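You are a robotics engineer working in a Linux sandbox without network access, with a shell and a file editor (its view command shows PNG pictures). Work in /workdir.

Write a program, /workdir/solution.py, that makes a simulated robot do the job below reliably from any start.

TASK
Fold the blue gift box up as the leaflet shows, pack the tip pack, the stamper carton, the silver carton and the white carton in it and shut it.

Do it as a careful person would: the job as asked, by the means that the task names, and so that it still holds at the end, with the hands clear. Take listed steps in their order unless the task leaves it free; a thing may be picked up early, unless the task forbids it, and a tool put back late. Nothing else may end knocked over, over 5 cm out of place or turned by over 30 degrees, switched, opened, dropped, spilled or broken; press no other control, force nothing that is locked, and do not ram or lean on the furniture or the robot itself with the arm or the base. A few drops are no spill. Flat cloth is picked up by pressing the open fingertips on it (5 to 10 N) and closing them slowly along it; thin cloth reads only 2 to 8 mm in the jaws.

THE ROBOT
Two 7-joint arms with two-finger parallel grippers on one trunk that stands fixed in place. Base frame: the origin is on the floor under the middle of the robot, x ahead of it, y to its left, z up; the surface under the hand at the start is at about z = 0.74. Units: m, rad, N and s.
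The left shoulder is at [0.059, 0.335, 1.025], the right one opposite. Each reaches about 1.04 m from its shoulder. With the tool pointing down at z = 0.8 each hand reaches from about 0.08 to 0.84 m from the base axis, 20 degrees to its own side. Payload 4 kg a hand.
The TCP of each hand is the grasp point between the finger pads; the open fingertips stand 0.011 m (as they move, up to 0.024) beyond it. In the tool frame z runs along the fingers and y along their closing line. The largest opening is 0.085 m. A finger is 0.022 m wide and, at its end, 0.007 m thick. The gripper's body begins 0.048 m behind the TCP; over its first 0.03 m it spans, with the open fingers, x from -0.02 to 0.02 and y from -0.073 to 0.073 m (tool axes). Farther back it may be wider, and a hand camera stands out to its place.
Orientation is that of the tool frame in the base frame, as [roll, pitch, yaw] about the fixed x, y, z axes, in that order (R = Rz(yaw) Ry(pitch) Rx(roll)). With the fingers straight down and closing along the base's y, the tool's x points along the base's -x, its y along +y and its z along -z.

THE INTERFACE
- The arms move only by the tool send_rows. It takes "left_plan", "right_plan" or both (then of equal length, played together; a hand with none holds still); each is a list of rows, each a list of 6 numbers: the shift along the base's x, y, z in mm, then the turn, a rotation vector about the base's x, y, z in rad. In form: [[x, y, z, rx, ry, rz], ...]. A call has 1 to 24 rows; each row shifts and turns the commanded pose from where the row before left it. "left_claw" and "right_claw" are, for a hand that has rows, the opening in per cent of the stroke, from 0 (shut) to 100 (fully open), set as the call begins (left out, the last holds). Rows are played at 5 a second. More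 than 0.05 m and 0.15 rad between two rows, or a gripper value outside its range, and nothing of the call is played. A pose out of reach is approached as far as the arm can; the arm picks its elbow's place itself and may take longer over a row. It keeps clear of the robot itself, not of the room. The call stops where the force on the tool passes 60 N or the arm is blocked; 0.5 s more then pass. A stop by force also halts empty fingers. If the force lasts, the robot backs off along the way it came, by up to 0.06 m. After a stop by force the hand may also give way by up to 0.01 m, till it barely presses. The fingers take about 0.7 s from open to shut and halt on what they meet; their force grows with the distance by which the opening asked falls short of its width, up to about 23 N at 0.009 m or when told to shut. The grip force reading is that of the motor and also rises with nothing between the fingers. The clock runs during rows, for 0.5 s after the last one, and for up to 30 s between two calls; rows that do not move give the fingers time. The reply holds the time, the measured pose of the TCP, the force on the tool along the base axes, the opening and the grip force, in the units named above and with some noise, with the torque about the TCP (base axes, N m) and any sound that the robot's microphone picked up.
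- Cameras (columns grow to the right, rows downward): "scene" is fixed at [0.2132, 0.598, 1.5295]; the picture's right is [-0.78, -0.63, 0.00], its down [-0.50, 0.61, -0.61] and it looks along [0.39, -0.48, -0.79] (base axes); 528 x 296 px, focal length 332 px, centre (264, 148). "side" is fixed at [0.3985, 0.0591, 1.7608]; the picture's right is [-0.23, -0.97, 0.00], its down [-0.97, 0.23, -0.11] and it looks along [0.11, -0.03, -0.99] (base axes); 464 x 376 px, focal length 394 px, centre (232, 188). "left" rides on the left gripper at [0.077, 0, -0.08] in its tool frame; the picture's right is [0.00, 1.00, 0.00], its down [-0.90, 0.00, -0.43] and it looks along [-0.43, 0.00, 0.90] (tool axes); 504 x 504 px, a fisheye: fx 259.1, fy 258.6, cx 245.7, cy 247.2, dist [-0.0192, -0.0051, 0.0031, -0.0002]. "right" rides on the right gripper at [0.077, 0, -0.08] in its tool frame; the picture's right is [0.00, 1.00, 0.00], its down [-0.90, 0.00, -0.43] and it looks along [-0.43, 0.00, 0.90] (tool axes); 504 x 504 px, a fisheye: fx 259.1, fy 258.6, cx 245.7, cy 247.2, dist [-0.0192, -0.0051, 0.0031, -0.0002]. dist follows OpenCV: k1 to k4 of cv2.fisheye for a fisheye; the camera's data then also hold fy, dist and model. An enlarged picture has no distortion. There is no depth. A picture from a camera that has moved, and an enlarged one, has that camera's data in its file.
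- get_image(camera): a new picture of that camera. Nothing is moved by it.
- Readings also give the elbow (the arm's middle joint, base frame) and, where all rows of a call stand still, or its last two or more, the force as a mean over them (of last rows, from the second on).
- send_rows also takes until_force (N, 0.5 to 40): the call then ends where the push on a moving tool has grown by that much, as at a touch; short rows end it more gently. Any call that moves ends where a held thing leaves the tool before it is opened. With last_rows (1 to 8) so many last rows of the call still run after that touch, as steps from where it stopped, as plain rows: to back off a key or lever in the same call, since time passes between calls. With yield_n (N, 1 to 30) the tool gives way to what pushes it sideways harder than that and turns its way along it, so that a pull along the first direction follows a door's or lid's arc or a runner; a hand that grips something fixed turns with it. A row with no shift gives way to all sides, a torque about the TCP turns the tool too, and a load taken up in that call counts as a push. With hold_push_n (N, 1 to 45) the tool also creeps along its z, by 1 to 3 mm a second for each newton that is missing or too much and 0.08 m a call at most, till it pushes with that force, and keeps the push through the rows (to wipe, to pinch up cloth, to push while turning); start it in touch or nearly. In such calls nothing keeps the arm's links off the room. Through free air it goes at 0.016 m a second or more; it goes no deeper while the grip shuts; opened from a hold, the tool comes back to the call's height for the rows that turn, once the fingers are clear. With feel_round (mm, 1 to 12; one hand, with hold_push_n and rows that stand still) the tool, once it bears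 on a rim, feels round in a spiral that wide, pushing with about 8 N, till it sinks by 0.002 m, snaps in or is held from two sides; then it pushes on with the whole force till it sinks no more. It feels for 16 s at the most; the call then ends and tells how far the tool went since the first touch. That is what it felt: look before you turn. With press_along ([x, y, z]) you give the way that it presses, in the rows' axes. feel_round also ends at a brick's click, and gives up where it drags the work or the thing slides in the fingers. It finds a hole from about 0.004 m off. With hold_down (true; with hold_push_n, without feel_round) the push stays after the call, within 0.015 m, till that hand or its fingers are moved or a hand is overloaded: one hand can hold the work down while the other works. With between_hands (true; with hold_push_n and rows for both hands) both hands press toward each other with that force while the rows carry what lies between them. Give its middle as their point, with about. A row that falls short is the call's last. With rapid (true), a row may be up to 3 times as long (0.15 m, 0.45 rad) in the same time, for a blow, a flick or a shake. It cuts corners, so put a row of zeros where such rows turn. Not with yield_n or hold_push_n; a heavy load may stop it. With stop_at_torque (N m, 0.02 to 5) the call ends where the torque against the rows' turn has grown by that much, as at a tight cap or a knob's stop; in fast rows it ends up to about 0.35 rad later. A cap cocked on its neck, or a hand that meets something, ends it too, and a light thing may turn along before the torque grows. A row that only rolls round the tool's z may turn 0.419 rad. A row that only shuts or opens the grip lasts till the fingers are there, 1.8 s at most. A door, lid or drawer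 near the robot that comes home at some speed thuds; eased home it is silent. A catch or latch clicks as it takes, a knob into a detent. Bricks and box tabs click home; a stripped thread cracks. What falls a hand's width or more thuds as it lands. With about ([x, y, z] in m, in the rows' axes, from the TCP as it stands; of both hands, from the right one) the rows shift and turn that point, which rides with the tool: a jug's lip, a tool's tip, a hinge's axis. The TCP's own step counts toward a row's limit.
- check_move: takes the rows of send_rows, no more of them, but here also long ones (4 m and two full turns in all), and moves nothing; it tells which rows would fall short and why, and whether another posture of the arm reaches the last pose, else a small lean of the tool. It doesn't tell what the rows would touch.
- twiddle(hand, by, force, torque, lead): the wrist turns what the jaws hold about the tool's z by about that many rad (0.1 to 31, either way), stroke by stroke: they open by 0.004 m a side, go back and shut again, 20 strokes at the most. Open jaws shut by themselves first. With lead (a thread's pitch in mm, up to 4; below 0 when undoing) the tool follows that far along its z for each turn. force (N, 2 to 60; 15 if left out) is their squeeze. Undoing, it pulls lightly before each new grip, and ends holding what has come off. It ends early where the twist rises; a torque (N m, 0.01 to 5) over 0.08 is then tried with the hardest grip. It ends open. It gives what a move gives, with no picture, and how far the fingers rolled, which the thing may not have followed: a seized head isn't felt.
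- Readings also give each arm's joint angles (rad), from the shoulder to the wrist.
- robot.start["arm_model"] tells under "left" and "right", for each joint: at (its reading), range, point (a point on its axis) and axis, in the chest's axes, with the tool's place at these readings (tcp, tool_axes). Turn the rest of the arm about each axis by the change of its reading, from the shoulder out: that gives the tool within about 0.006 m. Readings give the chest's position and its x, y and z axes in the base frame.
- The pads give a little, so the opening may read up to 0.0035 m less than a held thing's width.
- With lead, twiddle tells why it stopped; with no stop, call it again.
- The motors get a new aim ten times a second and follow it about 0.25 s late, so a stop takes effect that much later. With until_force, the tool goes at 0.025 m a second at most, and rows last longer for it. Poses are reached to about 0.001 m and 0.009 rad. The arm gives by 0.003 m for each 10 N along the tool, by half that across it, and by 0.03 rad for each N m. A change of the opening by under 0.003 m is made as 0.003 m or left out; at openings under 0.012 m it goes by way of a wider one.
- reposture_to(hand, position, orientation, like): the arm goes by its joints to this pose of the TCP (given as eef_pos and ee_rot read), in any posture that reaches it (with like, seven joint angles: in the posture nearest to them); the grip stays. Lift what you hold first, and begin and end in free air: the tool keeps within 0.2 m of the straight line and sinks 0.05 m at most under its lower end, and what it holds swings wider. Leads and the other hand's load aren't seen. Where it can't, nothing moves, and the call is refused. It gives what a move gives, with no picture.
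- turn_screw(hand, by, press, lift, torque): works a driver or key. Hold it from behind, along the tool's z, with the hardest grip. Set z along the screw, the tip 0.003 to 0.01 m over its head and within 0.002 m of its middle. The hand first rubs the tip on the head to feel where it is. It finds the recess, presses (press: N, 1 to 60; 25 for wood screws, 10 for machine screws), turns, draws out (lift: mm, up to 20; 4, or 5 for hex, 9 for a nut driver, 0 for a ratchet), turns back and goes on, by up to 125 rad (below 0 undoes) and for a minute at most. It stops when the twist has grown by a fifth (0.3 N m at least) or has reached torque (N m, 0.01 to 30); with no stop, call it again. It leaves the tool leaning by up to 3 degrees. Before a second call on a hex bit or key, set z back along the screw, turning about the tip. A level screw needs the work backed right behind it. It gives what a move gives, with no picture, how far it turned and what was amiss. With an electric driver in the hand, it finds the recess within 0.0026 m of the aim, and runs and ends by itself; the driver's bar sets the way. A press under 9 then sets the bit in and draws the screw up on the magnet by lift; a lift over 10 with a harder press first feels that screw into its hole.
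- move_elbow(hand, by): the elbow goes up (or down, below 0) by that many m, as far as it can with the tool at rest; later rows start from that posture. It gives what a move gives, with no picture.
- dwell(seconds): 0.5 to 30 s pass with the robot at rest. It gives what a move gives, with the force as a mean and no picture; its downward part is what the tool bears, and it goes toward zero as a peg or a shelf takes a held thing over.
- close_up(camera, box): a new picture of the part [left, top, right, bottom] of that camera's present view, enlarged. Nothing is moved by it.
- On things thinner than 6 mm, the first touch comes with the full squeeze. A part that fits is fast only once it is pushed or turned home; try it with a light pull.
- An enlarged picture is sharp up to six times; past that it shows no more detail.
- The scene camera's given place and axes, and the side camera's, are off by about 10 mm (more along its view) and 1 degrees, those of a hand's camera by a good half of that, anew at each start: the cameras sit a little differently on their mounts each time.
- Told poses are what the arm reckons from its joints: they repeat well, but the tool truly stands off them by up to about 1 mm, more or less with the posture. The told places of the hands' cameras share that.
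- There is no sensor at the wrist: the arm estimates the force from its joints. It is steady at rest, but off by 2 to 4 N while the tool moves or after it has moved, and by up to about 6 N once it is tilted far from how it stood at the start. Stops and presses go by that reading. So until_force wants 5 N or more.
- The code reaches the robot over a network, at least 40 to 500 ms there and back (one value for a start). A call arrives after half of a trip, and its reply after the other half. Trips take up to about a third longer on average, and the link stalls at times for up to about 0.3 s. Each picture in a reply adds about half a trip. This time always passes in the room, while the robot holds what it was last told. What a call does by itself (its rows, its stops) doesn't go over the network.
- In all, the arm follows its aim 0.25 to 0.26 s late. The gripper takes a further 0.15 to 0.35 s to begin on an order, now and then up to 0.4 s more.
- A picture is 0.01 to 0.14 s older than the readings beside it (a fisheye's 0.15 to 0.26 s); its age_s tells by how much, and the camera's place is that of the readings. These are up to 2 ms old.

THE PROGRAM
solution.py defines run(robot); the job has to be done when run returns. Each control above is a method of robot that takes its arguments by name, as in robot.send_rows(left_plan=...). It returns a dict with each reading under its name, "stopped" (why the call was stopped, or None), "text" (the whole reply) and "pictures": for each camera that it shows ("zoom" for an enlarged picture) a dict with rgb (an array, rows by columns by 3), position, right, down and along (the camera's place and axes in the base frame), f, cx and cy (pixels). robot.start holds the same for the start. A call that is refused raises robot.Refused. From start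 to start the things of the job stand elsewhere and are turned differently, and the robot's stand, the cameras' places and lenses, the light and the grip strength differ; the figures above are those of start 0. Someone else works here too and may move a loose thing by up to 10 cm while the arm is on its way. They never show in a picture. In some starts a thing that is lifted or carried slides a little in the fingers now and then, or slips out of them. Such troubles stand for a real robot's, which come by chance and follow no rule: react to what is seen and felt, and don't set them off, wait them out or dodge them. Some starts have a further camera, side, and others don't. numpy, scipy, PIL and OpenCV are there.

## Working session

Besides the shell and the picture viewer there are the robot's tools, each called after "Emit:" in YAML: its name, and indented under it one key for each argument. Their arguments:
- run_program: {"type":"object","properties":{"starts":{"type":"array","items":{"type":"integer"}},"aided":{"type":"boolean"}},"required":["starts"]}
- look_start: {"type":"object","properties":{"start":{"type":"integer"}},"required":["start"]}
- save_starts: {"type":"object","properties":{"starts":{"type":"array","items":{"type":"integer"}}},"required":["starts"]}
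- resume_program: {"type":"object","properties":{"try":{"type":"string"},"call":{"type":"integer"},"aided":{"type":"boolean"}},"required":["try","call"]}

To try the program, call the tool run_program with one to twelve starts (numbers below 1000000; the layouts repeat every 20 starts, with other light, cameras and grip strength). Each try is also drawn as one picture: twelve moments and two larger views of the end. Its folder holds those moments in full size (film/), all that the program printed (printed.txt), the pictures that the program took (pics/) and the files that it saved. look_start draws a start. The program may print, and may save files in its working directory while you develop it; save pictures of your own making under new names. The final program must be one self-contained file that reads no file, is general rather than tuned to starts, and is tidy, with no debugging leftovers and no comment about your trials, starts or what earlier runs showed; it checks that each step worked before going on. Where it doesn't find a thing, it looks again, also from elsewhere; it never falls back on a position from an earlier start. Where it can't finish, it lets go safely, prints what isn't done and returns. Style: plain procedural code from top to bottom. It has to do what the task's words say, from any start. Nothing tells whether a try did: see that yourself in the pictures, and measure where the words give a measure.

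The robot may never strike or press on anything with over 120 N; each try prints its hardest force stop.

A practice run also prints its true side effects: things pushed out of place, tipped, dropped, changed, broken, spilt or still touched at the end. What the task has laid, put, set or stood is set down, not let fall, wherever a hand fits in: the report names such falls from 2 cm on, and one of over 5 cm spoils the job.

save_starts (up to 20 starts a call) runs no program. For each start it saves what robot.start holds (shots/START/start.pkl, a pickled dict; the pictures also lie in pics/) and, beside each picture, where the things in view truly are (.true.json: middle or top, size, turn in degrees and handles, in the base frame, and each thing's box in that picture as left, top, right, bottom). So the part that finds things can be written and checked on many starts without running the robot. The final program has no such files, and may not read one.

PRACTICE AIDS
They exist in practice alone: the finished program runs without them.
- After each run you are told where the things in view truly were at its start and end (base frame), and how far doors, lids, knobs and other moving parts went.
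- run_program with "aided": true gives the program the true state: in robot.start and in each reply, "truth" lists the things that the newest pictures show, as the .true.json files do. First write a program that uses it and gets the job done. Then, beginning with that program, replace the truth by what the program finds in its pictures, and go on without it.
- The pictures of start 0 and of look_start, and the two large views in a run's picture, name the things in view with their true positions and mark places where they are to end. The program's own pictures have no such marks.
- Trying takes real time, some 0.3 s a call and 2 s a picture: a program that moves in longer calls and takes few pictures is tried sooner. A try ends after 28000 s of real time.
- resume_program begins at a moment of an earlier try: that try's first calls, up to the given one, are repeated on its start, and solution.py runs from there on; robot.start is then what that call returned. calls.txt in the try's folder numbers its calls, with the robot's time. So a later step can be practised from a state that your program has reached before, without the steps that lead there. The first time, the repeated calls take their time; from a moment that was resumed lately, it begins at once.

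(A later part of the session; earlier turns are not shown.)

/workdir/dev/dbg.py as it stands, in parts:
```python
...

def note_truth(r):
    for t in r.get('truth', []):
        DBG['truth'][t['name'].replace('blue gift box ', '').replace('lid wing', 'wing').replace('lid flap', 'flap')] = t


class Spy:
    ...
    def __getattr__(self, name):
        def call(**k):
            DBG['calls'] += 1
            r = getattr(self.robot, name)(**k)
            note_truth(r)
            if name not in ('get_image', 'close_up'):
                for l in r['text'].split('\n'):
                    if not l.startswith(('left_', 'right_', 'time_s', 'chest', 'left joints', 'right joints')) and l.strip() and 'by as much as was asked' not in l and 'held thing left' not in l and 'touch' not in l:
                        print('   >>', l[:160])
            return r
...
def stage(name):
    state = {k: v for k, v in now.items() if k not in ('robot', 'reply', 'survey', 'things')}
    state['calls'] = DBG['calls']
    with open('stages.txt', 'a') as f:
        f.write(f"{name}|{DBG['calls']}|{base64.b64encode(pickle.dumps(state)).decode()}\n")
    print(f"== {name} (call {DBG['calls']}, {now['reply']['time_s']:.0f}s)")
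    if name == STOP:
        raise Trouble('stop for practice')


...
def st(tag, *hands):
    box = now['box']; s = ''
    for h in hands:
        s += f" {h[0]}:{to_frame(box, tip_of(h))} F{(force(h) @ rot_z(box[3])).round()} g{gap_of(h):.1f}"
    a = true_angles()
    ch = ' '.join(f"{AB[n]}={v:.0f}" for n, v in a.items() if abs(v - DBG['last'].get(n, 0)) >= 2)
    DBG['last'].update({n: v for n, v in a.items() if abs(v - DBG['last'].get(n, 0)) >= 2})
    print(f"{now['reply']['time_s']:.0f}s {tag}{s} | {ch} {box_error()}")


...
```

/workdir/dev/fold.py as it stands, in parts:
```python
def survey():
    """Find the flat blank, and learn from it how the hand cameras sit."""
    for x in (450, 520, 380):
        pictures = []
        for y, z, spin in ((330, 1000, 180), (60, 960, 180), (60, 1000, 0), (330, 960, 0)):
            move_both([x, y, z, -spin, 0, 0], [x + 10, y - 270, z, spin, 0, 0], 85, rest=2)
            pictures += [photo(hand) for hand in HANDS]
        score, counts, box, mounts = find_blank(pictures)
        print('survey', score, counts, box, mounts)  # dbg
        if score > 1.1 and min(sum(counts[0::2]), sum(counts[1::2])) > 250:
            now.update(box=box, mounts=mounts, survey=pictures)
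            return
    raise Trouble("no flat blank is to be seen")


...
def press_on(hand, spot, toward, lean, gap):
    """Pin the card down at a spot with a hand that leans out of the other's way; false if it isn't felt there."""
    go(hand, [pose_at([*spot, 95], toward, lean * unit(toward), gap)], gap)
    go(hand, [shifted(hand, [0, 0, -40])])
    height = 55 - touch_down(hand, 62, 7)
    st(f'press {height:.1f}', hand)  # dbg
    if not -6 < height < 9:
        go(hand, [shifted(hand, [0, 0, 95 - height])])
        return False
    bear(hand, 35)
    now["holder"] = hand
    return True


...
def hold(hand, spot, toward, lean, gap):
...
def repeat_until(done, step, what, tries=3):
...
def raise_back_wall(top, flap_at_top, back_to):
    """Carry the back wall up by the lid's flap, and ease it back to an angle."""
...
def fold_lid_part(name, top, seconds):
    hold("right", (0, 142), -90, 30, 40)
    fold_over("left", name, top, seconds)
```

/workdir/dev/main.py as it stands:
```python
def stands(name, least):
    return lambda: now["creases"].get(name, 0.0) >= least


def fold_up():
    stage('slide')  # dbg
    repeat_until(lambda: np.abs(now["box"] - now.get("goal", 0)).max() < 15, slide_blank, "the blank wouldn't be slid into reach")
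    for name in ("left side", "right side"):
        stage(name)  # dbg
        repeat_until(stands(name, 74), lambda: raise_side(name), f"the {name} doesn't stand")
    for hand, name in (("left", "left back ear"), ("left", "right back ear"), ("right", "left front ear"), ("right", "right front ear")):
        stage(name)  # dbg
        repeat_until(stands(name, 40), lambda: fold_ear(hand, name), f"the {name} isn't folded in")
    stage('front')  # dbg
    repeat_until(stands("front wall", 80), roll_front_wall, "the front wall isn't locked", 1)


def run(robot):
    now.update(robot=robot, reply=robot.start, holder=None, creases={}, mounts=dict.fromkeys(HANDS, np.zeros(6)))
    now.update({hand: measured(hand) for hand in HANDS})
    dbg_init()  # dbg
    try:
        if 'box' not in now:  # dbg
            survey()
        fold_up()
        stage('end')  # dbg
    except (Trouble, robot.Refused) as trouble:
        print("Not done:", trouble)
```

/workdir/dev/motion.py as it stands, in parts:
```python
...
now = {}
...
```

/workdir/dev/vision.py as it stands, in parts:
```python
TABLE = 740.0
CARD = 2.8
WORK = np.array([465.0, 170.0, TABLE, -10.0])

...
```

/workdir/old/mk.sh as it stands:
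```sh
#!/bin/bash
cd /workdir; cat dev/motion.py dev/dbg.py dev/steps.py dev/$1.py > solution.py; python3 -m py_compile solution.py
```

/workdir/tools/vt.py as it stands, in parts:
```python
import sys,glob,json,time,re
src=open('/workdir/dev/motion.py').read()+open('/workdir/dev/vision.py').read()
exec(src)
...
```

Emit:
run_program:
  starts: [1,2,11,13]
  aided: true

```text
start 1: the program ran to its end; ended at 109 s after 57 calls; force stops 0; side effects: gift box is still touched; picture: runs/049_start1/film.png
truly, at the start (base frame, m): blue gift box middle [0.504, 0.174, 0.741], turned -7.0 degrees; tip pack middle [0.504, -0.108, 0.756], turned 167.0 degrees; blue gift box inside top [0.504, 0.176, 0.743], turned -7.0 degrees; stamper carton middle [0.491, -0.18, 0.76], turned 170.0 degrees; silver carton middle [0.48, -0.247, 0.759], turned 168.0 degrees; white carton middle [0.469, -0.31, 0.759], turned 169.0 degrees; blue gift box back wall middle [0.514, 0.264, 0.741], turned to -0.0 degrees (shut 90.0, open 0.0); blue gift box left side middle [0.399, 0.186, 0.741], turned to -0.0 degrees (shut 90.0, open 0.0); blue gift box left back ear middle [0.409, 0.276, 0.741], turned to 0.0 degrees (shut 90.0, open 0.0); blue gift box right side middle [0.609, 0.162, 0.741], turned to -0.0 degrees (shut 90.0, open 0.0); blue gift box right back ear middle [0.619, 0.251, 0.741], turned to 0.0 degrees (shut 90.0, open 0.0); blue gift box front wall middle [0.493, 0.084, 0.741], turned to -0.0 degrees (shut 90.0, open 0.0); blue gift box lid middle [0.524, 0.349, 0.741], turned to -0.0 degrees (shut 90.0, open 0.0); blue gift box wall top middle [0.49, 0.057, 0.741], turned to -0.0 degrees (shut 90.0, open 0.0); blue gift box left front ear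 middle [0.388, 0.094, 0.741], turned to -0.0 degrees (shut 90.0, open 0.0); blue gift box left lid wing middle [0.43, 0.363, 0.741], turned to 0.0 degrees (shut 90.0, open 0.0)
truly, at the end (base frame, m): blue gift box middle [0.479, 0.173, 0.741], turned -9.0 degrees; tip pack middle [0.504, -0.108, 0.756], turned 167.0 degrees; blue gift box inside top [0.479, 0.175, 0.743], turned -9.0 degrees; stamper carton middle [0.491, -0.18, 0.76], turned 170.0 degrees; silver carton middle [0.48, -0.247, 0.759], turned 168.0 degrees; white carton middle [0.469, -0.31, 0.759], turned 169.0 degrees; blue gift box front wall middle [0.464, 0.083, 0.742], turned to 0.1 degrees (shut 90.0, open 0.0); blue gift box wall top middle [0.46, 0.056, 0.742], turned to -0.0 degrees (shut 90.0, open 0.0); blue gift box inner wall middle [0.456, 0.029, 0.742], turned to -0.0 degrees (shut 90.0, open 0.0); blue gift box right side middle [0.583, 0.156, 0.742], turned to 0.7 degrees (shut 90.0, open 0.0); blue gift box right front ear middle [0.568, 0.065, 0.742], turned to 0.1 degrees (shut 90.0, open 0.0); blue gift box left side middle [0.395, 0.186, 0.765], turned to 83.6 degrees (shut 90.0, open 0.0); blue gift box left front ear middle [0.376, 0.096, 0.765], turned to -9.4 degrees (shut 90.0, open 0.0); blue gift box back wall middle [0.493, 0.263, 0.741], turned to 0.0 degrees (shut 90.0, open 0.0); blue gift box right back ear middle [0.597, 0.246, 0.742], turned to 0.2 degrees (shut 90.0, open 0.0); blue gift box left back ear middle [0.405, 0.275, 0.765], turned to -9.4 degrees (shut 90.0, open 0.0)
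truly, parts that move: blue gift box back wall turns from 90 (shut) to 0 (open) degrees: -0 at the start, -0 to 0.1 on the way, 0 at the end; blue gift box left side turns from 90 (shut) to 0 (open) degrees: -0 at the start, -0 to 145.7 on the way, 83.6 at the end; blue gift box left back ear turns from 90 (shut) to 0 (open) degrees: 0 at the start, -26 to 0 on the way, -9.4 at the end; blue gift box right side turns from 90 (shut) to 0 (open) degrees: -0 at the start, -0 to 0.7 on the way, 0.7 at the end; blue gift box right back ear turns from 90 (shut) to 0 (open) degrees: 0 at the start, 0 to 0.2 on the way, 0.2 at the end; blue gift box front wall turns from 90 (shut) to 0 (open) degrees: -0 at the start, -0 to 0.1 on the way, 0.1 at the end; blue gift box lid turns from 90 (shut) to 0 (open) degrees: -0 at the start, -0 to -0 on the way, 0 at the end; blue gift box wall top turns from 90 (shut) to 0 (open) degrees: -0 at the start, -0 to -0 on the way, -0 at the end
survey 1.4397726 [284, 289, 272, 177, 272, 157, 274, 278] [504.6 173.7 740.   -6.7] {'left': array([-3.6,  0.5,  1.2, -0.3,  0.6,  0.2]), 'right': array([ 1. ,  5.4, -3.4,  0.6,  0.3, -0.3])}
== slide (call 13, 17s)
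31s press 8.7 r:[ 10.8 -37.9   8.8] F[-1. -0. -0.] g60.5 |  box[-0.6  0.2] -0.3 t0
39s   look [504.6 175.1  -6.9] [212, 155] box[-0.5 -1.2] -0.1 t0 
48s edge left side -0.0 l:[-111.5    9.1    2.7] F[-9. -2.  6.] g34.3 |  box[-0.5 -1.2] -0.1 t0
58s pinch left side l:[-83.1   9.8  18.2] F[ 5.  1. -0.] g2.8 | LS=81 box[ 0.5 -1. ] -0.1 t0
67s slid l:[-84.1   9.3  20.1] F[ 1. -0. -2.] g2.8 |  box[-0.8 -1.2] 0.0 t1
72s   look [479.4 173.1  -9.2] [258, 260] box[-1.4 -0.3] 0.2 t0 LS=47/48
== left side (call 39, 72s)
80s press 8.7 r:[ 14.3 -35.4   8.8] F[-1.  0. -1.] g60.5 |  box[-1.4 -0.3] 0.2 t0
87s   look [479.6 174.3  -9.3] [219, 120] box[-1.3 -1.6] 0.3 t0 LS=48/48
103s over left side l:[-36.8   8.6  24.2] F[-1.  1. 11.] g32.9 | LS=146 lfe=-26 lbe=-26 box[-0.3 -1.4] 0.3 t0
108s   look [479.5 173.9  -9.3] [184, 114] box[-0.3 -0.9] 0.3 t0 LS=84/84 lfe=0/-9 lbe=0/-9
== right side (call 57, 108s)
Not done: stop for practice

start 2: the program ran to its end; ended at 96 s after 57 calls; force stops 0; side effects: gift box is still touched; picture: runs/049_start2/film.png
truly, at the start (base frame, m): blue gift box middle [0.393, 0.083, 0.741], turned -71.0 degrees; tip pack middle [0.651, -0.121, 0.756], turned 85.0 degrees; blue gift box inside top [0.394, 0.083, 0.743], turned -71.0 degrees; stamper carton middle [0.578, -0.118, 0.76], turned 88.0 degrees; silver carton middle [0.51, -0.115, 0.759], turned 86.0 degrees; white carton middle [0.447, -0.112, 0.759], turned 87.0 degrees; blue gift box back wall middle [0.479, 0.112, 0.741], turned to -0.0 degrees (shut 90.0, open 0.0); blue gift box left back ear middle [0.444, 0.212, 0.741], turned to 0.0 degrees (shut 90.0, open 0.0); blue gift box left side middle [0.359, 0.183, 0.741], turned to -0.0 degrees (shut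 90.0, open 0.0); blue gift box lid middle [0.56, 0.14, 0.741], turned to -0.0 degrees (shut 90.0, open 0.0); blue gift box right back ear middle [0.512, 0.012, 0.741], turned to 0.0 degrees (shut 90.0, open 0.0); blue gift box left lid wing middle [0.532, 0.23, 0.741], turned to 0.0 degrees (shut 90.0, open 0.0); blue gift box right side middle [0.427, -0.017, 0.741], turned to -0.0 degrees (shut 90.0, open 0.0); blue gift box front wall middle [0.307, 0.054, 0.741], turned to -0.0 degrees (shut 90.0, open 0.0); cream parts board middle [0.546, -0.116, 0.744], turned 88.0 degrees; blue gift box right lid wing middle [0.593, 0.051, 0.741], turned to 0.0 degrees (shut 90.0, open 0.0)
truly, at the end (base frame, m): blue gift box middle [0.477, 0.177, 0.741], turned -10.0 degrees; tip pack middle [0.651, -0.121, 0.756], turned 85.0 degrees; blue gift box inside top [0.478, 0.179, 0.743], turned -10.0 degrees; stamper carton middle [0.578, -0.118, 0.76], turned 88.0 degrees; silver carton middle [0.51, -0.115, 0.759], turned 86.0 degrees; white carton middle [0.447, -0.112, 0.759], turned 87.0 degrees; blue gift box front wall middle [0.462, 0.087, 0.742], turned to 0.1 degrees (shut 90.0, open 0.0); blue gift box wall top middle [0.457, 0.06, 0.742], turned to -0.0 degrees (shut 90.0, open 0.0); blue gift box inner wall middle [0.453, 0.034, 0.742], turned to -0.0 degrees (shut 90.0, open 0.0); blue gift box right front ear middle [0.566, 0.068, 0.742], turned to 0.1 degrees (shut 90.0, open 0.0); blue gift box right side middle [0.581, 0.159, 0.742], turned to 0.8 degrees (shut 90.0, open 0.0); blue gift box left side middle [0.394, 0.191, 0.765], turned to 83.0 degrees (shut 90.0, open 0.0); blue gift box left front ear middle [0.374, 0.101, 0.765], turned to -8.9 degrees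 (shut 90.0, open 0.0); blue gift box back wall middle [0.493, 0.266, 0.741], turned to 0.0 degrees (shut 90.0, open 0.0); blue gift box right back ear middle [0.596, 0.248, 0.742], turned to 0.2 degrees (shut 90.0, open 0.0); blue gift box left back ear middle [0.405, 0.28, 0.765], turned to -8.9 degrees (shut 90.0, open 0.0)
truly, parts that move: blue gift box back wall turns from 90 (shut) to 0 (open) degrees: -0 at the start, -0.2 to 0.1 on the way, 0 at the end; blue gift box left back ear turns from 90 (shut) to 0 (open) degrees: 0 at the start, -26 to 0.1 on the way, -8.9 at the end; blue gift box left side turns from 90 (shut) to 0 (open) degrees: -0 at the start, -0 to 145.7 on the way, 83 at the end; blue gift box lid turns from 90 (shut) to 0 (open) degrees: -0 at the start, -0 to 0.1 on the way, 0.1 at the end; blue gift box right back ear turns from 90 (shut) to 0 (open) degrees: 0 at the start, 0 to 0.2 on the way, 0.2 at the end; blue gift box left lid wing turns from 90 (shut) to 0 (open) degrees: 0 at the start, 0 to 0 on the way, -0 at the end; blue gift box right side turns from 90 (shut) to 0 (open) degrees: -0 at the start, -0 to 0.8 on the way, 0.8 at the end; blue gift box front wall turns from 90 (shut) to 0 (open) degrees: -0 at the start, -0 to 0.2 on the way, 0.1 at the end
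survey 1.4281672 [265, 298, 274, 283, 275, 258, 245, 290] [393.   82.5 740.  -71.3] {'left': array([ 0.3,  4.4,  3.9, -0.4,  0. , -0. ]), 'right': array([-6.5,  1.2,  2.7, -0.2, -0.2,  0.6])}
== slide (call 13, 15s)
27s press 8.9 r:[ 41.6 -21.    9. ] F[ 1. -0.  2.] g60.5 |  box[-0.4  0.1] 0.3 t0
34s   look [393.3  83.3 -71.5] [199, 193] box[ 0.2 -0.4] 0.5 t0 
42s edge left side -0.2 l:[-110.2    9.9    2.9] F[-13.  -1.   6.] g33.9 |  box[ 1.1 -0.7] 0.5 t0
50s pinch left side l:[-81.1  10.1  17.7] F[ 6. -1. -1.] g3.2 | LS=82 box[ 2.1 -1. ] 0.5 t0
61s slid l:[-83.2   8.5  19.5] F[ 1. -2. -0.] g2.8 |  box[-0.6 -2.1] 0.0 t1
66s   look [477.6 175.8  -9.9] [228, 263] box[-0.8  1.1] -0.1 t0 LS=48/48
== left side (call 39, 66s)
73s press 8.5 r:[ 14.6 -36.5   8.5] F[ 0. -0.  1.] g60.5 |  box[-0.8  1.1] -0.1 t0
78s   look [478.4 176.8 -10. ] [205, 115] box[-1.4 -0. ] -0.0 t0 LS=48/48
92s over left side l:[-37.1   9.2  24.1] F[-4.  0. 10.] g32.9 | LS=146 lfe=-26 lbe=-26 box[-1.4 -0. ] -0.0 t0
96s   look [478.5 176.5  -9.9] [157, 116] box[-1.6  0.3] -0.1 t0 LS=83/83 lfe=0/-9 lbe=0/-9
== right side (call 57, 96s)
Not done: stop for practice

start 11: the program ran to its end; ended at 110 s after 58 calls; force stops 0; side effects: gift box is still touched; picture: runs/049_start11/film.png
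truly, at the start (base frame, m): blue gift box middle [0.465, 0.176, 0.741], turned -132.0 degrees; tip pack middle [0.352, -0.18, 0.756], turned -76.0 degrees; blue gift box inside top [0.466, 0.175, 0.743], turned -132.0 degrees; stamper carton middle [0.422, -0.159, 0.76], turned -73.0 degrees; silver carton middle [0.487, -0.14, 0.759], turned -75.0 degrees; white carton middle [0.548, -0.121, 0.759], turned -74.0 degrees; cream parts board middle [0.452, -0.15, 0.744], turned -73.0 degrees; blue gift box right side middle [0.394, 0.097, 0.741], turned to -0.0 degrees (shut 90.0, open 0.0); blue gift box right lid wing middle [0.535, -0.014, 0.741], turned to 0.0 degrees (shut 90.0, open 0.0); blue gift box back wall middle [0.532, 0.115, 0.741], turned to -0.0 degrees (shut 90.0, open 0.0); blue gift box front wall middle [0.397, 0.236, 0.741], turned to -0.0 degrees (shut 90.0, open 0.0); blue gift box right back ear middle [0.462, 0.037, 0.741], turned to 0.0 degrees (shut 90.0, open 0.0); blue gift box right front ear middle [0.325, 0.158, 0.741], turned to -0.0 degrees (shut 90.0, open 0.0); blue gift box wall top middle [0.376, 0.254, 0.741], turned to -0.0 degrees (shut 90.0, open 0.0); blue gift box left side middle [0.535, 0.255, 0.741], turned to -0.0 degrees (shut 90.0, open 0.0); blue gift box inner wall middle [0.356, 0.272, 0.741], turned to 0.0 degrees (shut 90.0, open 0.0)
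truly, at the end (base frame, m): blue gift box middle [0.477, 0.176, 0.741], turned -9.0 degrees; tip pack middle [0.352, -0.18, 0.756], turned -76.0 degrees; blue gift box inside top [0.478, 0.178, 0.743], turned -9.0 degrees; stamper carton middle [0.422, -0.159, 0.76], turned -73.0 degrees; silver carton middle [0.487, -0.14, 0.759], turned -75.0 degrees; white carton middle [0.548, -0.121, 0.759], turned -74.0 degrees; blue gift box front wall middle [0.463, 0.087, 0.742], turned to 0.2 degrees (shut 90.0, open 0.0); blue gift box wall top middle [0.458, 0.06, 0.742], turned to -0.0 degrees (shut 90.0, open 0.0); blue gift box inner wall middle [0.454, 0.033, 0.742], turned to -0.0 degrees (shut 90.0, open 0.0); blue gift box right side middle [0.582, 0.159, 0.742], turned to 0.6 degrees (shut 90.0, open 0.0); blue gift box right front ear middle [0.567, 0.068, 0.742], turned to 0.2 degrees (shut 90.0, open 0.0); blue gift box left side middle [0.394, 0.19, 0.765], turned to 82.0 degrees (shut 90.0, open 0.0); blue gift box left front ear middle [0.376, 0.099, 0.765], turned to -6.3 degrees (shut 90.0, open 0.0); blue gift box back wall middle [0.492, 0.266, 0.741], turned to 0.0 degrees (shut 90.0, open 0.0); blue gift box right back ear middle [0.596, 0.248, 0.742], turned to 0.2 degrees (shut 90.0, open 0.0); blue gift box left back ear middle [0.405, 0.279, 0.765], turned to -6.3 degrees (shut 90.0, open 0.0)
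truly, parts that move: blue gift box right side turns from 90 (shut) to 0 (open) degrees: -0 at the start, -0 to 0.7 on the way, 0.6 at the end; blue gift box right lid wing turns from 90 (shut) to 0 (open) degrees: 0 at the start, 0 to 0 on the way, 0 at the end; blue gift box back wall turns from 90 (shut) to 0 (open) degrees: -0 at the start, -0 to 0.2 on the way, 0 at the end; blue gift box front wall turns from 90 (shut) to 0 (open) degrees: -0 at the start, -0 to 0.2 on the way, 0.2 at the end; blue gift box right back ear turns from 90 (shut) to 0 (open) degrees: 0 at the start, 0 to 0.2 on the way, 0.2 at the end; blue gift box right front ear turns from 90 (shut) to 0 (open) degrees: -0 at the start, -0 to 0.2 on the way, 0.2 at the end; blue gift box wall top turns from 90 (shut) to 0 (open) degrees: -0 at the start, -0 to -0 on the way, -0 at the end; blue gift box left side turns from 90 (shut) to 0 (open) degrees: -0 at the start, -0 to 143.7 on the way, 82 at the end
survey 1.3539393 [253, 288, 275, 187, 285, 217, 243, 257] [ 463.9  175.8  740.  -131.7] {'left': array([ 3.4, -6.5, -4.8, -0. , -0.2,  0.4]), 'right': array([-5.9, -1. , -3.8,  0.3, -0. , -0. ])}
== slide (call 13, 16s)
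29s press 8.6 r:[44.9 13.6  8.7] F[ 1. -1.  2.] g60.4 |  box[-0.8  0.7] -0.3 t0
37s   look [ 463.7  176.2 -131.5] [239, 120] box[-0.7  1.1] -0.5 t0 
47s edge left side -0.4 l:[-112.2    9.2    3. ] F[-12.  -1.   0.] g34.0 |  box[-0.7  1.1] -0.5 t0
56s pinch left side l:[-84.    9.4  18.4] F[2. 1. 2.] g2.9 | LS=82 box[0.7 1. ] -0.5 t0
72s slid l:[-84.3  10.5  20.2] F[ 1. -1. -1.] g2.9 |  box[-0.3  2. ] 0.0 t1
77s   look [476.9 176.7  -9.2] [248, 266] box[0.  0.3] 0.2 t0 LS=50/50
== left side (call 40, 77s)
85s press 8.6 r:[ 15.8 -34.7   8.7] F[0. 1. 2.] g60.4 |  box[0.  0.3] 0.2 t0
91s   look [476.4 177.3  -9.3] [213, 91] box[ 0.6 -0.2] 0.3 t0 LS=50/50
105s over left side l:[-38.   11.1  23.5] F[-4. -1. 10.] g33.6 | LS=144 lfe=-21 lbe=-21 box[ 0.7 -1.2] 0.3 t0
110s   look [476.9 176.7  -9.2] [171, 99] box[ 0.2 -0.6] 0.2 t0 LS=82/82 lfe=0/-6 lbe=0/-6
== right side (call 58, 110s)
Not done: stop for practice

start 13: the program ran to its end; ended at 151 s after 72 calls; force stops 0; side effects: gift box is still touched; picture: runs/049_start13/film.png
truly, at the start (base frame, m): blue gift box middle [0.541, 0.17, 0.741], turned -101.0 degrees; tip pack middle [0.774, -0.218, 0.756], turned 53.0 degrees; blue gift box inside top [0.543, 0.17, 0.743], turned -101.0 degrees; stamper carton middle [0.713, -0.177, 0.76], turned 56.0 degrees; silver carton middle [0.657, -0.139, 0.759], turned 54.0 degrees; white carton middle [0.604, -0.104, 0.759], turned 55.0 degrees; blue gift box wall top middle [0.425, 0.192, 0.741], turned to -0.0 degrees (shut 90.0, open 0.0); blue gift box front wall middle [0.452, 0.187, 0.741], turned to -0.0 degrees (shut 90.0, open 0.0); blue gift box inner wall middle [0.398, 0.198, 0.741], turned to 0.0 degrees (shut 90.0, open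 0.0); cream parts board middle [0.687, -0.159, 0.744], turned 56.0 degrees; blue gift box right front ear middle [0.43, 0.084, 0.741], turned to -0.0 degrees (shut 90.0, open 0.0); blue gift box right side middle [0.521, 0.066, 0.741], turned to -0.0 degrees (shut 90.0, open 0.0); blue gift box left front ear middle [0.47, 0.291, 0.741], turned to -0.0 degrees (shut 90.0, open 0.0); blue gift box left side middle [0.561, 0.274, 0.741], turned to -0.0 degrees (shut 90.0, open 0.0); blue gift box back wall middle [0.63, 0.153, 0.741], turned to -0.0 degrees (shut 90.0, open 0.0); blue gift box right back ear middle [0.61, 0.05, 0.741], turned to 0.0 degrees (shut 90.0, open 0.0)
truly, at the end (base frame, m): blue gift box middle [0.477, 0.17, 0.741], turned -9.0 degrees; tip pack middle [0.774, -0.218, 0.756], turned 53.0 degrees; blue gift box inside top [0.478, 0.171, 0.743], turned -9.0 degrees; stamper carton middle [0.713, -0.177, 0.76], turned 56.0 degrees; silver carton middle [0.657, -0.139, 0.759], turned 54.0 degrees; white carton middle [0.604, -0.104, 0.759], turned 55.0 degrees; blue gift box front wall middle [0.463, 0.08, 0.742], turned to 0.1 degrees (shut 90.0, open 0.0); blue gift box wall top middle [0.458, 0.053, 0.742], turned to -0.0 degrees (shut 90.0, open 0.0); blue gift box inner wall middle [0.454, 0.027, 0.742], turned to -0.0 degrees (shut 90.0, open 0.0); blue gift box right side middle [0.582, 0.153, 0.742], turned to 0.7 degrees (shut 90.0, open 0.0); blue gift box right front ear middle [0.567, 0.062, 0.742], turned to 0.1 degrees (shut 90.0, open 0.0); blue gift box left side middle [0.394, 0.183, 0.765], turned to 81.9 degrees (shut 90.0, open 0.0); blue gift box left front ear middle [0.377, 0.093, 0.765], turned to -3.5 degrees (shut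 90.0, open 0.0); blue gift box back wall middle [0.492, 0.259, 0.741], turned to 0.0 degrees (shut 90.0, open 0.0); blue gift box right back ear middle [0.596, 0.242, 0.742], turned to 0.3 degrees (shut 90.0, open 0.0); blue gift box left back ear middle [0.407, 0.273, 0.765], turned to -3.5 degrees (shut 90.0, open 0.0)
truly, parts that move: blue gift box wall top turns from 90 (shut) to 0 (open) degrees: -0 at the start, -0 to -0 on the way, -0 at the end; blue gift box front wall turns from 90 (shut) to 0 (open) degrees: -0 at the start, -0 to 0.1 on the way, 0.1 at the end; blue gift box inner wall turns from 90 (shut) to 0 (open) degrees: 0 at the start, 0 to 0 on the way, -0 at the end; blue gift box right front ear turns from 90 (shut) to 0 (open) degrees: -0 at the start, -0 to 0.1 on the way, 0.1 at the end; blue gift box right side turns from 90 (shut) to 0 (open) degrees: -0 at the start, -0 to 0.7 on the way, 0.7 at the end; blue gift box left front ear turns from 90 (shut) to 0 (open) degrees: -0 at the start, -16.8 to -0 on the way, -3.5 at the end; blue gift box left side turns from 90 (shut) to 0 (open) degrees: -0 at the start, -0 to 142.3 on the way, 81.9 at the end; blue gift box back wall turns from 90 (shut) to 0 (open) degrees: -0 at the start, -0.1 to 0.1 on the way, 0 at the end
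survey 1.0255367 [259, 263, 259, 199, 218, 178, 195, 224] [ 540.6  170.1  740.  -101. ] {'left': array([-3.1,  1.4, -7.2,  0.4,  0.3,  0.7]), 'right': array([ 6.8,  2.7, 12.6,  0.1,  0.4,  0.2])}
survey 1.2163355 [267, 280, 261, 242, 254, 234, 235, 251] [ 540.9  170.2  740.  -101. ] {'left': array([-3.3,  1.3, -7.6,  0.4,  0.3,  0.7]), 'right': array([ 6.4,  3.1, 12.6,  0.2,  0.4,  0.2])}
== slide (call 27, 48s)
62s press 8.2 r:[48.8 -2.6  8.3] F[-1.  1.  2.] g60.4 |  box[0.2 0.1] -0.0 t0
70s   look [ 541.3  170.8 -101. ] [259, 164] box[ 0.8 -0.1] 0.0 t0 
81s edge left side -0.5 l:[-111.3    9.1    2.6] F[-11.   1.   2.] g33.1 |  box[ 0.8 -0.1] 0.0 t0
90s pinch left side l:[-82.7   8.3  18.3] F[ 3. -3.  1.] g2.7 | LS=82 box[ 0.8 -0.1] 0.0 t0
106s slid l:[-85.1   9.1  19.6] F[ 1. -1.  1.] g2.7 |  box[-1.2  0.8] 0.0 t0
113s   look [477.3 169.3  -9.5] [244, 268] box[-0.4  0.7] 0.5 t0 LS=48/48
== left side (call 54, 113s)
122s press 8.2 r:[ 14.5 -34.3   8.3] F[0. 0. 3.] g60.4 |  box[-0.4  0.7] 0.5 t0
128s   look [477.4 170.3  -9.4] [212, 131] box[-0.3 -0.3] 0.4 t0 LS=48/48
145s over left side l:[-37.4   8.9  25.5] F[-3.  1. 12.] g32.3 | LS=142 lfe=-17 lbe=-17 box[-0.3 -0.3] 0.4 t0
150s   look [477.9 170.1  -9.3] [198, 124] box[-0.8 -0.2] 0.3 t0 LS=82/82 lfe=0/-4 lbe=0/-4
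== right side (call 72, 150s)
Not done: stop for practice
```

```bash
cd /workdir; python3 - <<'E'
s=open('dev/dbg.py').read()
s=s.replace('''def note_truth(r):''','''def log(*a):
    with open('log.txt', 'a') as f:
        print(*a, file=f)


def note_truth(r):''')
s=s.replace("print('   >>'","log('   >>'").replace('    print(f"==','    log(f"==').replace('    print(f"{now','    log(f"{now')
open('dev/dbg.py','w').write(s)
s=open('dev/fold.py').read()
s=s.replace("print('survey'","log('survey'").replace('score > 1.1 and','score > 0.8 and').replace('if not -6 < height < 9:','if not -3 < height < 15:')
open('dev/fold.py','w').write(s)
s=open('dev/vision.py').read()
s=s.replace('[465.0, 170.0, TABLE','[455.0, 170.0, TABLE')
open('dev/vision.py','w').write(s)
s=open('dev/main.py').read()
s=s.replace('.max() < 15','.max() < 25')
s=s.replace('''"the front wall isn't locked", 1)
''','''"the front wall isn't locked", 1)
    stage('back')  # dbg
    repeat_until(stands("back wall", 3), lambda: raise_back_wall(90, 20, 5), "the back wall isn't folded")
    for name, least, top, seconds in (("left wing", 84, 160, 4), ("right wing", 84, 160, 4), ("flap", 50, 112, 2)):
        stage(name)  # dbg
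        repeat_until(stands(name, least), lambda: fold_lid_part(name, top, seconds), f"the lid's {name} isn't folded")
    stage('back2')  # dbg
    repeat_until(stands("back wall", 20), lambda: raise_back_wall(80, 40, 40), "the back wall doesn't stay up")
''')
s=s.replace('''        print("Not done:", trouble)''','''        print("Not done:", trouble)
        log("Not done:", trouble)  # dbg''')
open('dev/main.py','w').write(s)
s=open('dev/fold.py').read()
s=s.replace('''    hold("right", (0, 142), -90, 30, 40)
''','''    now["creases"].update({"base": now["creases"].get("base", 0.0) + now["creases"]["back wall"], "back wall": 0.0})
    hold("right", (0, 142), -90, 30, 40)
''') if 0 else s
open('dev/fold.py','w').write(s)
E
cat > last.sh <<'E'
#!/bin/bash
# last.sh [pattern] : logs of the newest batch
cd /workdir; n=$(ls -d runs/* | tail -1 | cut -d_ -f1); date
for d in ${n}_*; do echo "#### $d"; grep -E "${1:-.}" $d/log.txt | tail -n ${2:-200} | cut -c1-${3:-220}; done
E
./mk.py stop='left wing'
```

```text
827 lines
```

Emit:
run_program:
  starts: [1,8,13]
  aided: true

```text
start 1: the program ran to its end; ended at 342 s after 162 calls; force stops 0; side effects: gift box front is still touched; gift box inner is still touched; picture: runs/050_start1/film.png
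truly, at the start (base frame, m): blue gift box middle [0.504, 0.174, 0.741], turned -7.0 degrees; tip pack middle [0.504, -0.108, 0.756], turned 167.0 degrees; blue gift box inside top [0.504, 0.176, 0.743], turned -7.0 degrees; stamper carton middle [0.491, -0.18, 0.76], turned 170.0 degrees; silver carton middle [0.48, -0.247, 0.759], turned 168.0 degrees; white carton middle [0.469, -0.31, 0.759], turned 169.0 degrees; blue gift box back wall middle [0.514, 0.264, 0.741], turned to -0.0 degrees (shut 90.0, open 0.0); blue gift box left side middle [0.399, 0.186, 0.741], turned to -0.0 degrees (shut 90.0, open 0.0); blue gift box left back ear middle [0.409, 0.276, 0.741], turned to 0.0 degrees (shut 90.0, open 0.0); blue gift box right side middle [0.609, 0.162, 0.741], turned to -0.0 degrees (shut 90.0, open 0.0); blue gift box right back ear middle [0.619, 0.251, 0.741], turned to 0.0 degrees (shut 90.0, open 0.0); blue gift box front wall middle [0.493, 0.084, 0.741], turned to -0.0 degrees (shut 90.0, open 0.0); blue gift box lid middle [0.524, 0.349, 0.741], turned to -0.0 degrees (shut 90.0, open 0.0); blue gift box wall top middle [0.49, 0.057, 0.741], turned to -0.0 degrees (shut 90.0, open 0.0); blue gift box left front ear middle [0.388, 0.094, 0.741], turned to -0.0 degrees (shut 90.0, open 0.0); blue gift box left lid wing middle [0.43, 0.363, 0.741], turned to 0.0 degrees (shut 90.0, open 0.0)
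truly, at the end (base frame, m): blue gift box middle [0.468, 0.167, 0.742], turned -8.0 degrees; tip pack middle [0.504, -0.108, 0.756], turned 167.0 degrees; blue gift box inside top [0.469, 0.169, 0.743], turned -8.0 degrees; stamper carton middle [0.491, -0.18, 0.76], turned 170.0 degrees; silver carton middle [0.48, -0.247, 0.759], turned 168.0 degrees; blue gift box right front ear middle [0.513, 0.098, 0.767], turned to 90.0 degrees (shut 90.0, open 0.0); blue gift box wall top middle [0.46, 0.105, 0.791], turned to 59.6 degrees (shut 90.0, open 0.0); blue gift box inner wall middle [0.461, 0.108, 0.769], turned to 119.8 degrees (shut 90.0, open 0.0); blue gift box front wall middle [0.46, 0.102, 0.766], turned to 90.5 degrees (shut 90.0, open 0.0); blue gift box right side middle [0.55, 0.157, 0.766], turned to 87.9 degrees (shut 90.0, open 0.0); blue gift box left side middle [0.387, 0.178, 0.766], turned to 87.9 degrees (shut 90.0, open 0.0); blue gift box left back ear middle [0.422, 0.236, 0.766], turned to 92.4 degrees (shut 90.0, open 0.0); blue gift box left front ear middle [0.407, 0.112, 0.767], turned to 90.0 degrees (shut 90.0, open 0.0); blue gift box right back ear middle [0.531, 0.221, 0.766], turned to 94.8 degrees (shut 90.0, open 0.0); blue gift box back wall middle [0.48, 0.257, 0.742], turned to -0.1 degrees (shut 90.0, open 0.0); blue gift box lid middle [0.492, 0.342, 0.742], turned to 0.1 degrees (shut 90.0, open 0.0)
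truly, parts that move: blue gift box back wall turns from 90 (shut) to 0 (open) degrees: -0 at the start, -0.1 to 2.3 on the way, -0.1 at the end; blue gift box left side turns from 90 (shut) to 0 (open) degrees: -0 at the start, -0 to 147.1 on the way, 87.9 at the end; blue gift box left back ear turns from 90 (shut) to 0 (open) degrees: 0 at the start, -28.7 to 171.1 on the way, 92.4 at the end; blue gift box right side turns from 90 (shut) to 0 (open) degrees: -0 at the start, -0 to 144.1 on the way, 87.9 at the end; blue gift box right back ear turns from 90 (shut) to 0 (open) degrees: 0 at the start, -21.1 to 166 on the way, 94.8 at the end; blue gift box front wall turns from 90 (shut) to 0 (open) degrees: -0 at the start, -0.2 to 90.6 on the way, 90.5 at the end; blue gift box lid turns from 90 (shut) to 0 (open) degrees: -0 at the start, -0.2 to 0.1 on the way, 0.1 at the end; blue gift box wall top turns from 90 (shut) to 0 (open) degrees: -0 at the start, -0 to 59.6 on the way, 59.6 at the end
Not done: a move was stopped: left hand out of reach, approached as far as the arm can: row 10 (row 10: joint 5, 7 at its end (1 is at the shoulder); short by 0.002 m and 0.14 rad)

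start 8: the program ran to its end; ended at 146 s after 86 calls; force stops 0; side effects: gift box is still touched; picture: runs/050_start8/film.png
truly, at the start (base frame, m): blue gift box middle [0.369, 0.127, 0.741], turned -73.0 degrees; tip pack middle [0.58, -0.152, 0.756], turned 90.0 degrees; blue gift box inside top [0.371, 0.127, 0.743], turned -73.0 degrees; stamper carton middle [0.507, -0.155, 0.76], turned 93.0 degrees; silver carton middle [0.439, -0.158, 0.759], turned 91.0 degrees; white carton middle [0.375, -0.161, 0.759], turned 92.0 degrees; blue gift box lid middle [0.538, 0.177, 0.741], turned to -0.0 degrees (shut 90.0, open 0.0); blue gift box right lid wing middle [0.568, 0.087, 0.741], turned to 0.0 degrees (shut 90.0, open 0.0); blue gift box back wall middle [0.456, 0.153, 0.741], turned to -0.0 degrees (shut 90.0, open 0.0); blue gift box right back ear middle [0.486, 0.052, 0.741], turned to 0.0 degrees (shut 90.0, open 0.0); blue gift box lid flap middle [0.616, 0.201, 0.741], turned to -0.0 degrees (shut 90.0, open 0.0); blue gift box left lid wing middle [0.514, 0.269, 0.741], turned to 0.0 degrees (shut 90.0, open 0.0); blue gift box left back ear middle [0.425, 0.254, 0.741], turned to 0.0 degrees (shut 90.0, open 0.0); cream parts board middle [0.475, -0.157, 0.744], turned 93.0 degrees; blue gift box right side middle [0.4, 0.026, 0.741], turned to -0.0 degrees (shut 90.0, open 0.0); blue gift box left side middle [0.339, 0.228, 0.741], turned to -0.0 degrees (shut 90.0, open 0.0)
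truly, at the end (base frame, m): blue gift box middle [0.466, 0.17, 0.741], turned -9.0 degrees; tip pack middle [0.58, -0.152, 0.756], turned 90.0 degrees; blue gift box inside top [0.467, 0.171, 0.743], turned -9.0 degrees; stamper carton middle [0.507, -0.155, 0.76], turned 93.0 degrees; silver carton middle [0.439, -0.158, 0.759], turned 91.0 degrees; white carton middle [0.375, -0.161, 0.759], turned 92.0 degrees; blue gift box left back ear middle [0.395, 0.272, 0.765], turned to -2.3 degrees (shut 90.0, open 0.0); blue gift box front wall middle [0.452, 0.08, 0.742], turned to 0.1 degrees (shut 90.0, open 0.0); blue gift box wall top middle [0.448, 0.053, 0.742], turned to -0.0 degrees (shut 90.0, open 0.0); blue gift box left side middle [0.382, 0.183, 0.765], turned to 80.8 degrees (shut 90.0, open 0.0); blue gift box left front ear middle [0.367, 0.092, 0.765], turned to -2.3 degrees (shut 90.0, open 0.0); blue gift box left lid wing middle [0.4, 0.361, 0.742], turned to 0.0 degrees (shut 90.0, open 0.0); blue gift box inner wall middle [0.444, 0.026, 0.742], turned to -0.0 degrees (shut 90.0, open 0.0); blue gift box right side middle [0.55, 0.156, 0.765], turned to 82.1 degrees (shut 90.0, open 0.0); blue gift box right front ear middle [0.539, 0.065, 0.765], turned to -6.8 degrees (shut 90.0, open 0.0); blue gift box back wall middle [0.48, 0.259, 0.741], turned to 0.0 degrees (shut 90.0, open 0.0)
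truly, parts that move: blue gift box lid turns from 90 (shut) to 0 (open) degrees: -0 at the start, -0 to 0.1 on the way, 0 at the end; blue gift box right lid wing turns from 90 (shut) to 0 (open) degrees: 0 at the start, 0 to 0 on the way, 0 at the end; blue gift box back wall turns from 90 (shut) to 0 (open) degrees: -0 at the start, -0.1 to 0.1 on the way, 0 at the end; blue gift box right back ear turns from 90 (shut) to 0 (open) degrees: 0 at the start, -21 to 0.2 on the way, -6.7 at the end; blue gift box lid flap turns from 90 (shut) to 0 (open) degrees: -0 at the start, -0 to -0 on the way, -0 at the end; blue gift box left lid wing turns from 90 (shut) to 0 (open) degrees: 0 at the start, 0 to 0 on the way, 0 at the end; blue gift box left back ear turns from 90 (shut) to 0 (open) degrees: 0 at the start, -16.1 to 0 on the way, -2.3 at the end; blue gift box right side turns from 90 (shut) to 0 (open) degrees: -0 at the start, -0 to 143.9 on the way, 82.1 at the end
Not done: a move was stopped: left hand out of reach, approached as far as the arm can: row 3 (row 3: joint 4 at its end (1 is at the shoulder); short by 0.02 m and 0.0 rad)

start 13: the program ran to its end; ended at 359 s after 161 calls; force stops 0; side effects: gift box front is still touched; gift box inner is still touched; picture: runs/050_start13/film.png
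truly, at the start (base frame, m): blue gift box middle [0.541, 0.17, 0.741], turned -101.0 degrees; tip pack middle [0.774, -0.218, 0.756], turned 53.0 degrees; blue gift box inside top [0.543, 0.17, 0.743], turned -101.0 degrees; stamper carton middle [0.713, -0.177, 0.76], turned 56.0 degrees; silver carton middle [0.657, -0.139, 0.759], turned 54.0 degrees; white carton middle [0.604, -0.104, 0.759], turned 55.0 degrees; blue gift box wall top middle [0.425, 0.192, 0.741], turned to -0.0 degrees (shut 90.0, open 0.0); blue gift box front wall middle [0.452, 0.187, 0.741], turned to -0.0 degrees (shut 90.0, open 0.0); blue gift box inner wall middle [0.398, 0.198, 0.741], turned to 0.0 degrees (shut 90.0, open 0.0); cream parts board middle [0.687, -0.159, 0.744], turned 56.0 degrees; blue gift box right front ear middle [0.43, 0.084, 0.741], turned to -0.0 degrees (shut 90.0, open 0.0); blue gift box right side middle [0.521, 0.066, 0.741], turned to -0.0 degrees (shut 90.0, open 0.0); blue gift box left front ear middle [0.47, 0.291, 0.741], turned to -0.0 degrees (shut 90.0, open 0.0); blue gift box left side middle [0.561, 0.274, 0.741], turned to -0.0 degrees (shut 90.0, open 0.0); blue gift box back wall middle [0.63, 0.153, 0.741], turned to -0.0 degrees (shut 90.0, open 0.0); blue gift box right back ear middle [0.61, 0.05, 0.741], turned to 0.0 degrees (shut 90.0, open 0.0)
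truly, at the end (base frame, m): blue gift box middle [0.468, 0.165, 0.742], turned -7.0 degrees; tip pack middle [0.774, -0.218, 0.756], turned 53.0 degrees; blue gift box inside top [0.468, 0.167, 0.743], turned -7.0 degrees; stamper carton middle [0.713, -0.177, 0.76], turned 56.0 degrees; silver carton middle [0.657, -0.139, 0.759], turned 54.0 degrees; white carton middle [0.604, -0.104, 0.759], turned 55.0 degrees; blue gift box right front ear middle [0.513, 0.096, 0.767], turned to 90.0 degrees (shut 90.0, open 0.0); blue gift box wall top middle [0.46, 0.103, 0.791], turned to 59.1 degrees (shut 90.0, open 0.0); blue gift box inner wall middle [0.461, 0.105, 0.769], turned to 120.3 degrees (shut 90.0, open 0.0); blue gift box front wall middle [0.46, 0.099, 0.766], turned to 90.5 degrees (shut 90.0, open 0.0); blue gift box right side middle [0.55, 0.155, 0.766], turned to 87.9 degrees (shut 90.0, open 0.0); blue gift box left side middle [0.386, 0.175, 0.766], turned to 87.9 degrees (shut 90.0, open 0.0); blue gift box left back ear middle [0.42, 0.232, 0.767], turned to 95.3 degrees (shut 90.0, open 0.0); blue gift box left front ear middle [0.408, 0.109, 0.767], turned to 90.0 degrees (shut 90.0, open 0.0); blue gift box right back ear middle [0.53, 0.219, 0.767], turned to 96.1 degrees (shut 90.0, open 0.0); blue gift box back wall middle [0.479, 0.256, 0.742], turned to -0.5 degrees (shut 90.0, open 0.0)
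truly, parts that move: blue gift box wall top turns from 90 (shut) to 0 (open) degrees: -0 at the start, -2.1 to 59.1 on the way, 59.1 at the end; blue gift box front wall turns from 90 (shut) to 0 (open) degrees: -0 at the start, -0.2 to 90.6 on the way, 90.5 at the end; blue gift box inner wall turns from 90 (shut) to 0 (open) degrees: 0 at the start, 0 to 126.9 on the way, 120.3 at the end; blue gift box right front ear turns from 90 (shut) to 0 (open) degrees: -0 at the start, -17 to 144.7 on the way, 90 at the end; blue gift box right side turns from 90 (shut) to 0 (open) degrees: -0 at the start, -0 to 142.4 on the way, 87.9 at the end; blue gift box left front ear turns from 90 (shut) to 0 (open) degrees: -0 at the start, -19.9 to 143.3 on the way, 90 at the end; blue gift box left side turns from 90 (shut) to 0 (open) degrees: -0 at the start, -0 to 143.5 on the way, 87.9 at the end; blue gift box back wall turns from 90 (shut) to 0 (open) degrees: -0 at the start, -0.5 to 1.5 on the way, -0.5 at the end
Not done: a move was stopped: left hand out of reach, approached as far as the arm can: row 10 (row 10: joint 5, 7 at its end (1 is at the shoulder); short by 0.002 m and 0.14 rad)
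```

```bash
cd /workdir; cat > last.sh <<'E'
#!/bin/bash
# last.sh [pattern] [lines] [width]: logs of the newest batch
cd /workdir/runs; n=$(ls | tail -1 | cut -d_ -f1); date
for d in ${n}_*; do echo "#### $d"; grep -E "${1:-.}" $d/log.txt | tail -n ${2:-200} | cut -c1-${3:-220}; done
E
ls runs/050_start1; tail -n +14 runs/050_start1/log.txt | cut -c1-220; tail -8 runs/050_start8/log.txt | cut -c1-220
```

```text
calls.txt
film
film.png
log.txt
looks.json
pics
printed.txt
solution.py
stages.txt
== right side (call 57, 110s)
123s   look [467.8 174.8  -9.4] [223, 219] box[-0.6 -0.9] 0.4 t0 LS=84/84 lfe=0/-11 lbe=0/-11
130s press 8.8 r:[-13.2 -35.    8.9] F[-0. -3. -1.] g60.5 |  box[-0.8  0.1] 0.4 t0
136s   look [467.9 175.5  -9.5] [193, 103] box[-0.8 -0.6] 0.5 t0 LS=84/84 lfe=0/-11 lbe=0/-11
145s edge right side -0.6 l:[110.9  10.6   3.5] F[14.  1. -0.] g34.3 |  box[-0.8 -0.6] 0.5 t0
157s over right side l:[38.7  9.6 22.9] F[ 5.  3. 10.] g33.3 | RS=144 rfe=-21 rbe=-21 box[-1.8 -0.8] 0.5 t0
162s   look [466.7 175.2  -9.1] [159, 77] box[-0.7 -0.3] 0.1 t0 LS=85/84 RS=82/83 lfe=0/-11 rfe=0/-7 lbe=0/-11 rbe=0/-7
== left back ear (call 84, 162s)
177s ear left back ear l:[-63.2  38.4  13.3] F[ 2. -0.  1.] g0.0 | LS=70 lbe=171 box[ 6.2 -5.3] -3.9 t0
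182s   look [473.  169.9 -12.9] [186, 64] box[-0.8 -1.1] -0.1 t0 LS=69/69 RS=82/82 lfe=0/-11 rfe=0/-7 lbe=98/100 rbe=0/-7
== right back ear (call 92, 182s)
197s ear right back ear l:[55.6 39.1 12.9] F[ 1. -0. -1.] g0.0 | RS=72 rbe=166 box[-8.6 -2.9] 4.9 t0
202s   look [464.6 170.3  -7.7] [201, 65] box[-0.4 -1.3] -0.3 t0 LS=69/69 RS=71/72 lfe=0/-11 rfe=0/-7 lbe=100/100 rbe=59/97
== left front ear (call 100, 202s)
213s   look [464.  168.6  -7.8] [221, 221] box[-1.   0.3] -0.2 t0 LS=69/69 RS=71/72 lfe=0/-11 rfe=0/-7 lbe=99/100 rbe=57/97
221s press 7.1 l:[-3.7 25.   7.1] F[ 2. -1.  1.] g30.4 | lbe=96 box[-1.   0.3] -0.2 t0
227s   look [464.  168.1  -7.8] [27, 172] box[-0.1  0.9] -0.2 t0 LS=70/70 RS=71/72 lfe=0/-11 rfe=0/-7 lbe=95/95 rbe=57/96
241s ear left front ear r:[-56.8 -43.2  20.2] F[-2. -1. -1.] g0.0 | LS=79 lfe=142 lbe=92 box[-1.1  0.8] -0.2 t0
245s   look [463.6 168.4  -8. ] [40, 177] box[-0.6  0.5] 0.0 t0 LS=79/79 RS=72/72 lfe=78/82 rfe=0/-6 lbe=93/92 rbe=52/96
== right front ear (call 123, 245s)
259s ear right front ear r:[ 55.1 -42.5  20.1] F[-2. -1.  0.] g0.0 | RS=79 rfe=143 box[-0.6  0.5] 0.0 t0
264s   look [463.6 168.4  -8. ] [48, 194] box[-0.7  0.5] 0.0 t0 LS=79/79 RS=78/78 lfe=78/82 rfe=117/82 lbe=91/92 rbe=51/96
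== front (call 131, 264s)
276s edge inner wall -0.0 r:[  -0.  -148.8    2.6] F[ -3. -11.   7.] g33.9 |  box[-0.7  0.5] 0.0 t0
286s pinch inner wall r:[  -0.1 -121.7   19. ] F[-1.  3.  2.] g3.2 | FW=5 WT=9 IW=67 box[-0.9  1.4] 0.0 t0
295s carried r:[ -1.1 -64.2  73.3] F[-1. -3. -8.] g2.8 | lfe=89 rfe=89 FW=88 WT=0 IW=9 box[-0.7  0.5] 0.0 t2
299s over r:[ -1.  -27.4  61.5] F[-1. -0.  5.] g24.1 | WT=13 IW=78 box[-0.7  0.5] 0.0 t0
305s reopen r:[ -0.1 -54.7  59.4] F[1. 0. 3.] g36.0 |  box[-0.7  0.5] 0.0 t0
308s down r:[  0.  -48.   44.1] F[-5. -7. 26.] g39.2 | RS=81 FW=91 WT=10 IW=100 box[-0.7  0.5] 0.0 t0
316s squeezed r:[  0.1 -57.7  34. ] F[-0.  6. 11.] g18.5 | LS=86 RS=86 WT=22 IW=125 box[-0.7  0.5] 0.0 t0
   >> left hand out of reach, approached as far as the arm can: row 10 (row 10: joint 5, 7 at its end (1 is at the shoulder); short by 0.002 m and 0.14 rad)
Not done: a move was stopped: left hand out of reach, approached as far as the arm can: row 10 (row 10: joint 5, 7 at its end (1 is at the shoulder); short by 0.002 m and 0.14 rad)
112s press 8.5 r:[-14.5 -34.9   8.5] F[-2. -1. -1.] g60.3 |  box[0.6 0.1] 0.5 t0
116s   look [467.4 170.9  -9.5] [194, 105] box[ 0.8 -0.8] 0.5 t0 LS=81/81
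124s edge right side -0.2 l:[111.1  11.5   4.4] F[14.  2. -1.] g34.1 | RS=3 box[-0.2 -1. ] 0.5 t0
135s over right side l:[39.3 10.1 22.6] F[ 3.  0. 11.] g33.3 | RS=144 rfe=-21 rbe=-21 box[-1.2 -1.1] 0.5 t0
139s   look [466. 171.  -9.] [159, 95] box[ 0.2 -1. ] -0.0 t0 LS=81/81 RS=81/82 rfe=0/-7 rbe=0/-7
== left back ear (call 84, 139s)
   >> left hand out of reach, approached as far as the arm can: row 3 (row 3: joint 4 at its end (1 is at the shoulder); short by 0.02 m and 0.0 rad)
Not done: a move was stopped: left hand out of reach, approached as far as the arm can: row 3 (row 3: joint 4 at its end (1 is at the shoulder); short by 0.02 m and 0.0 rad)
```

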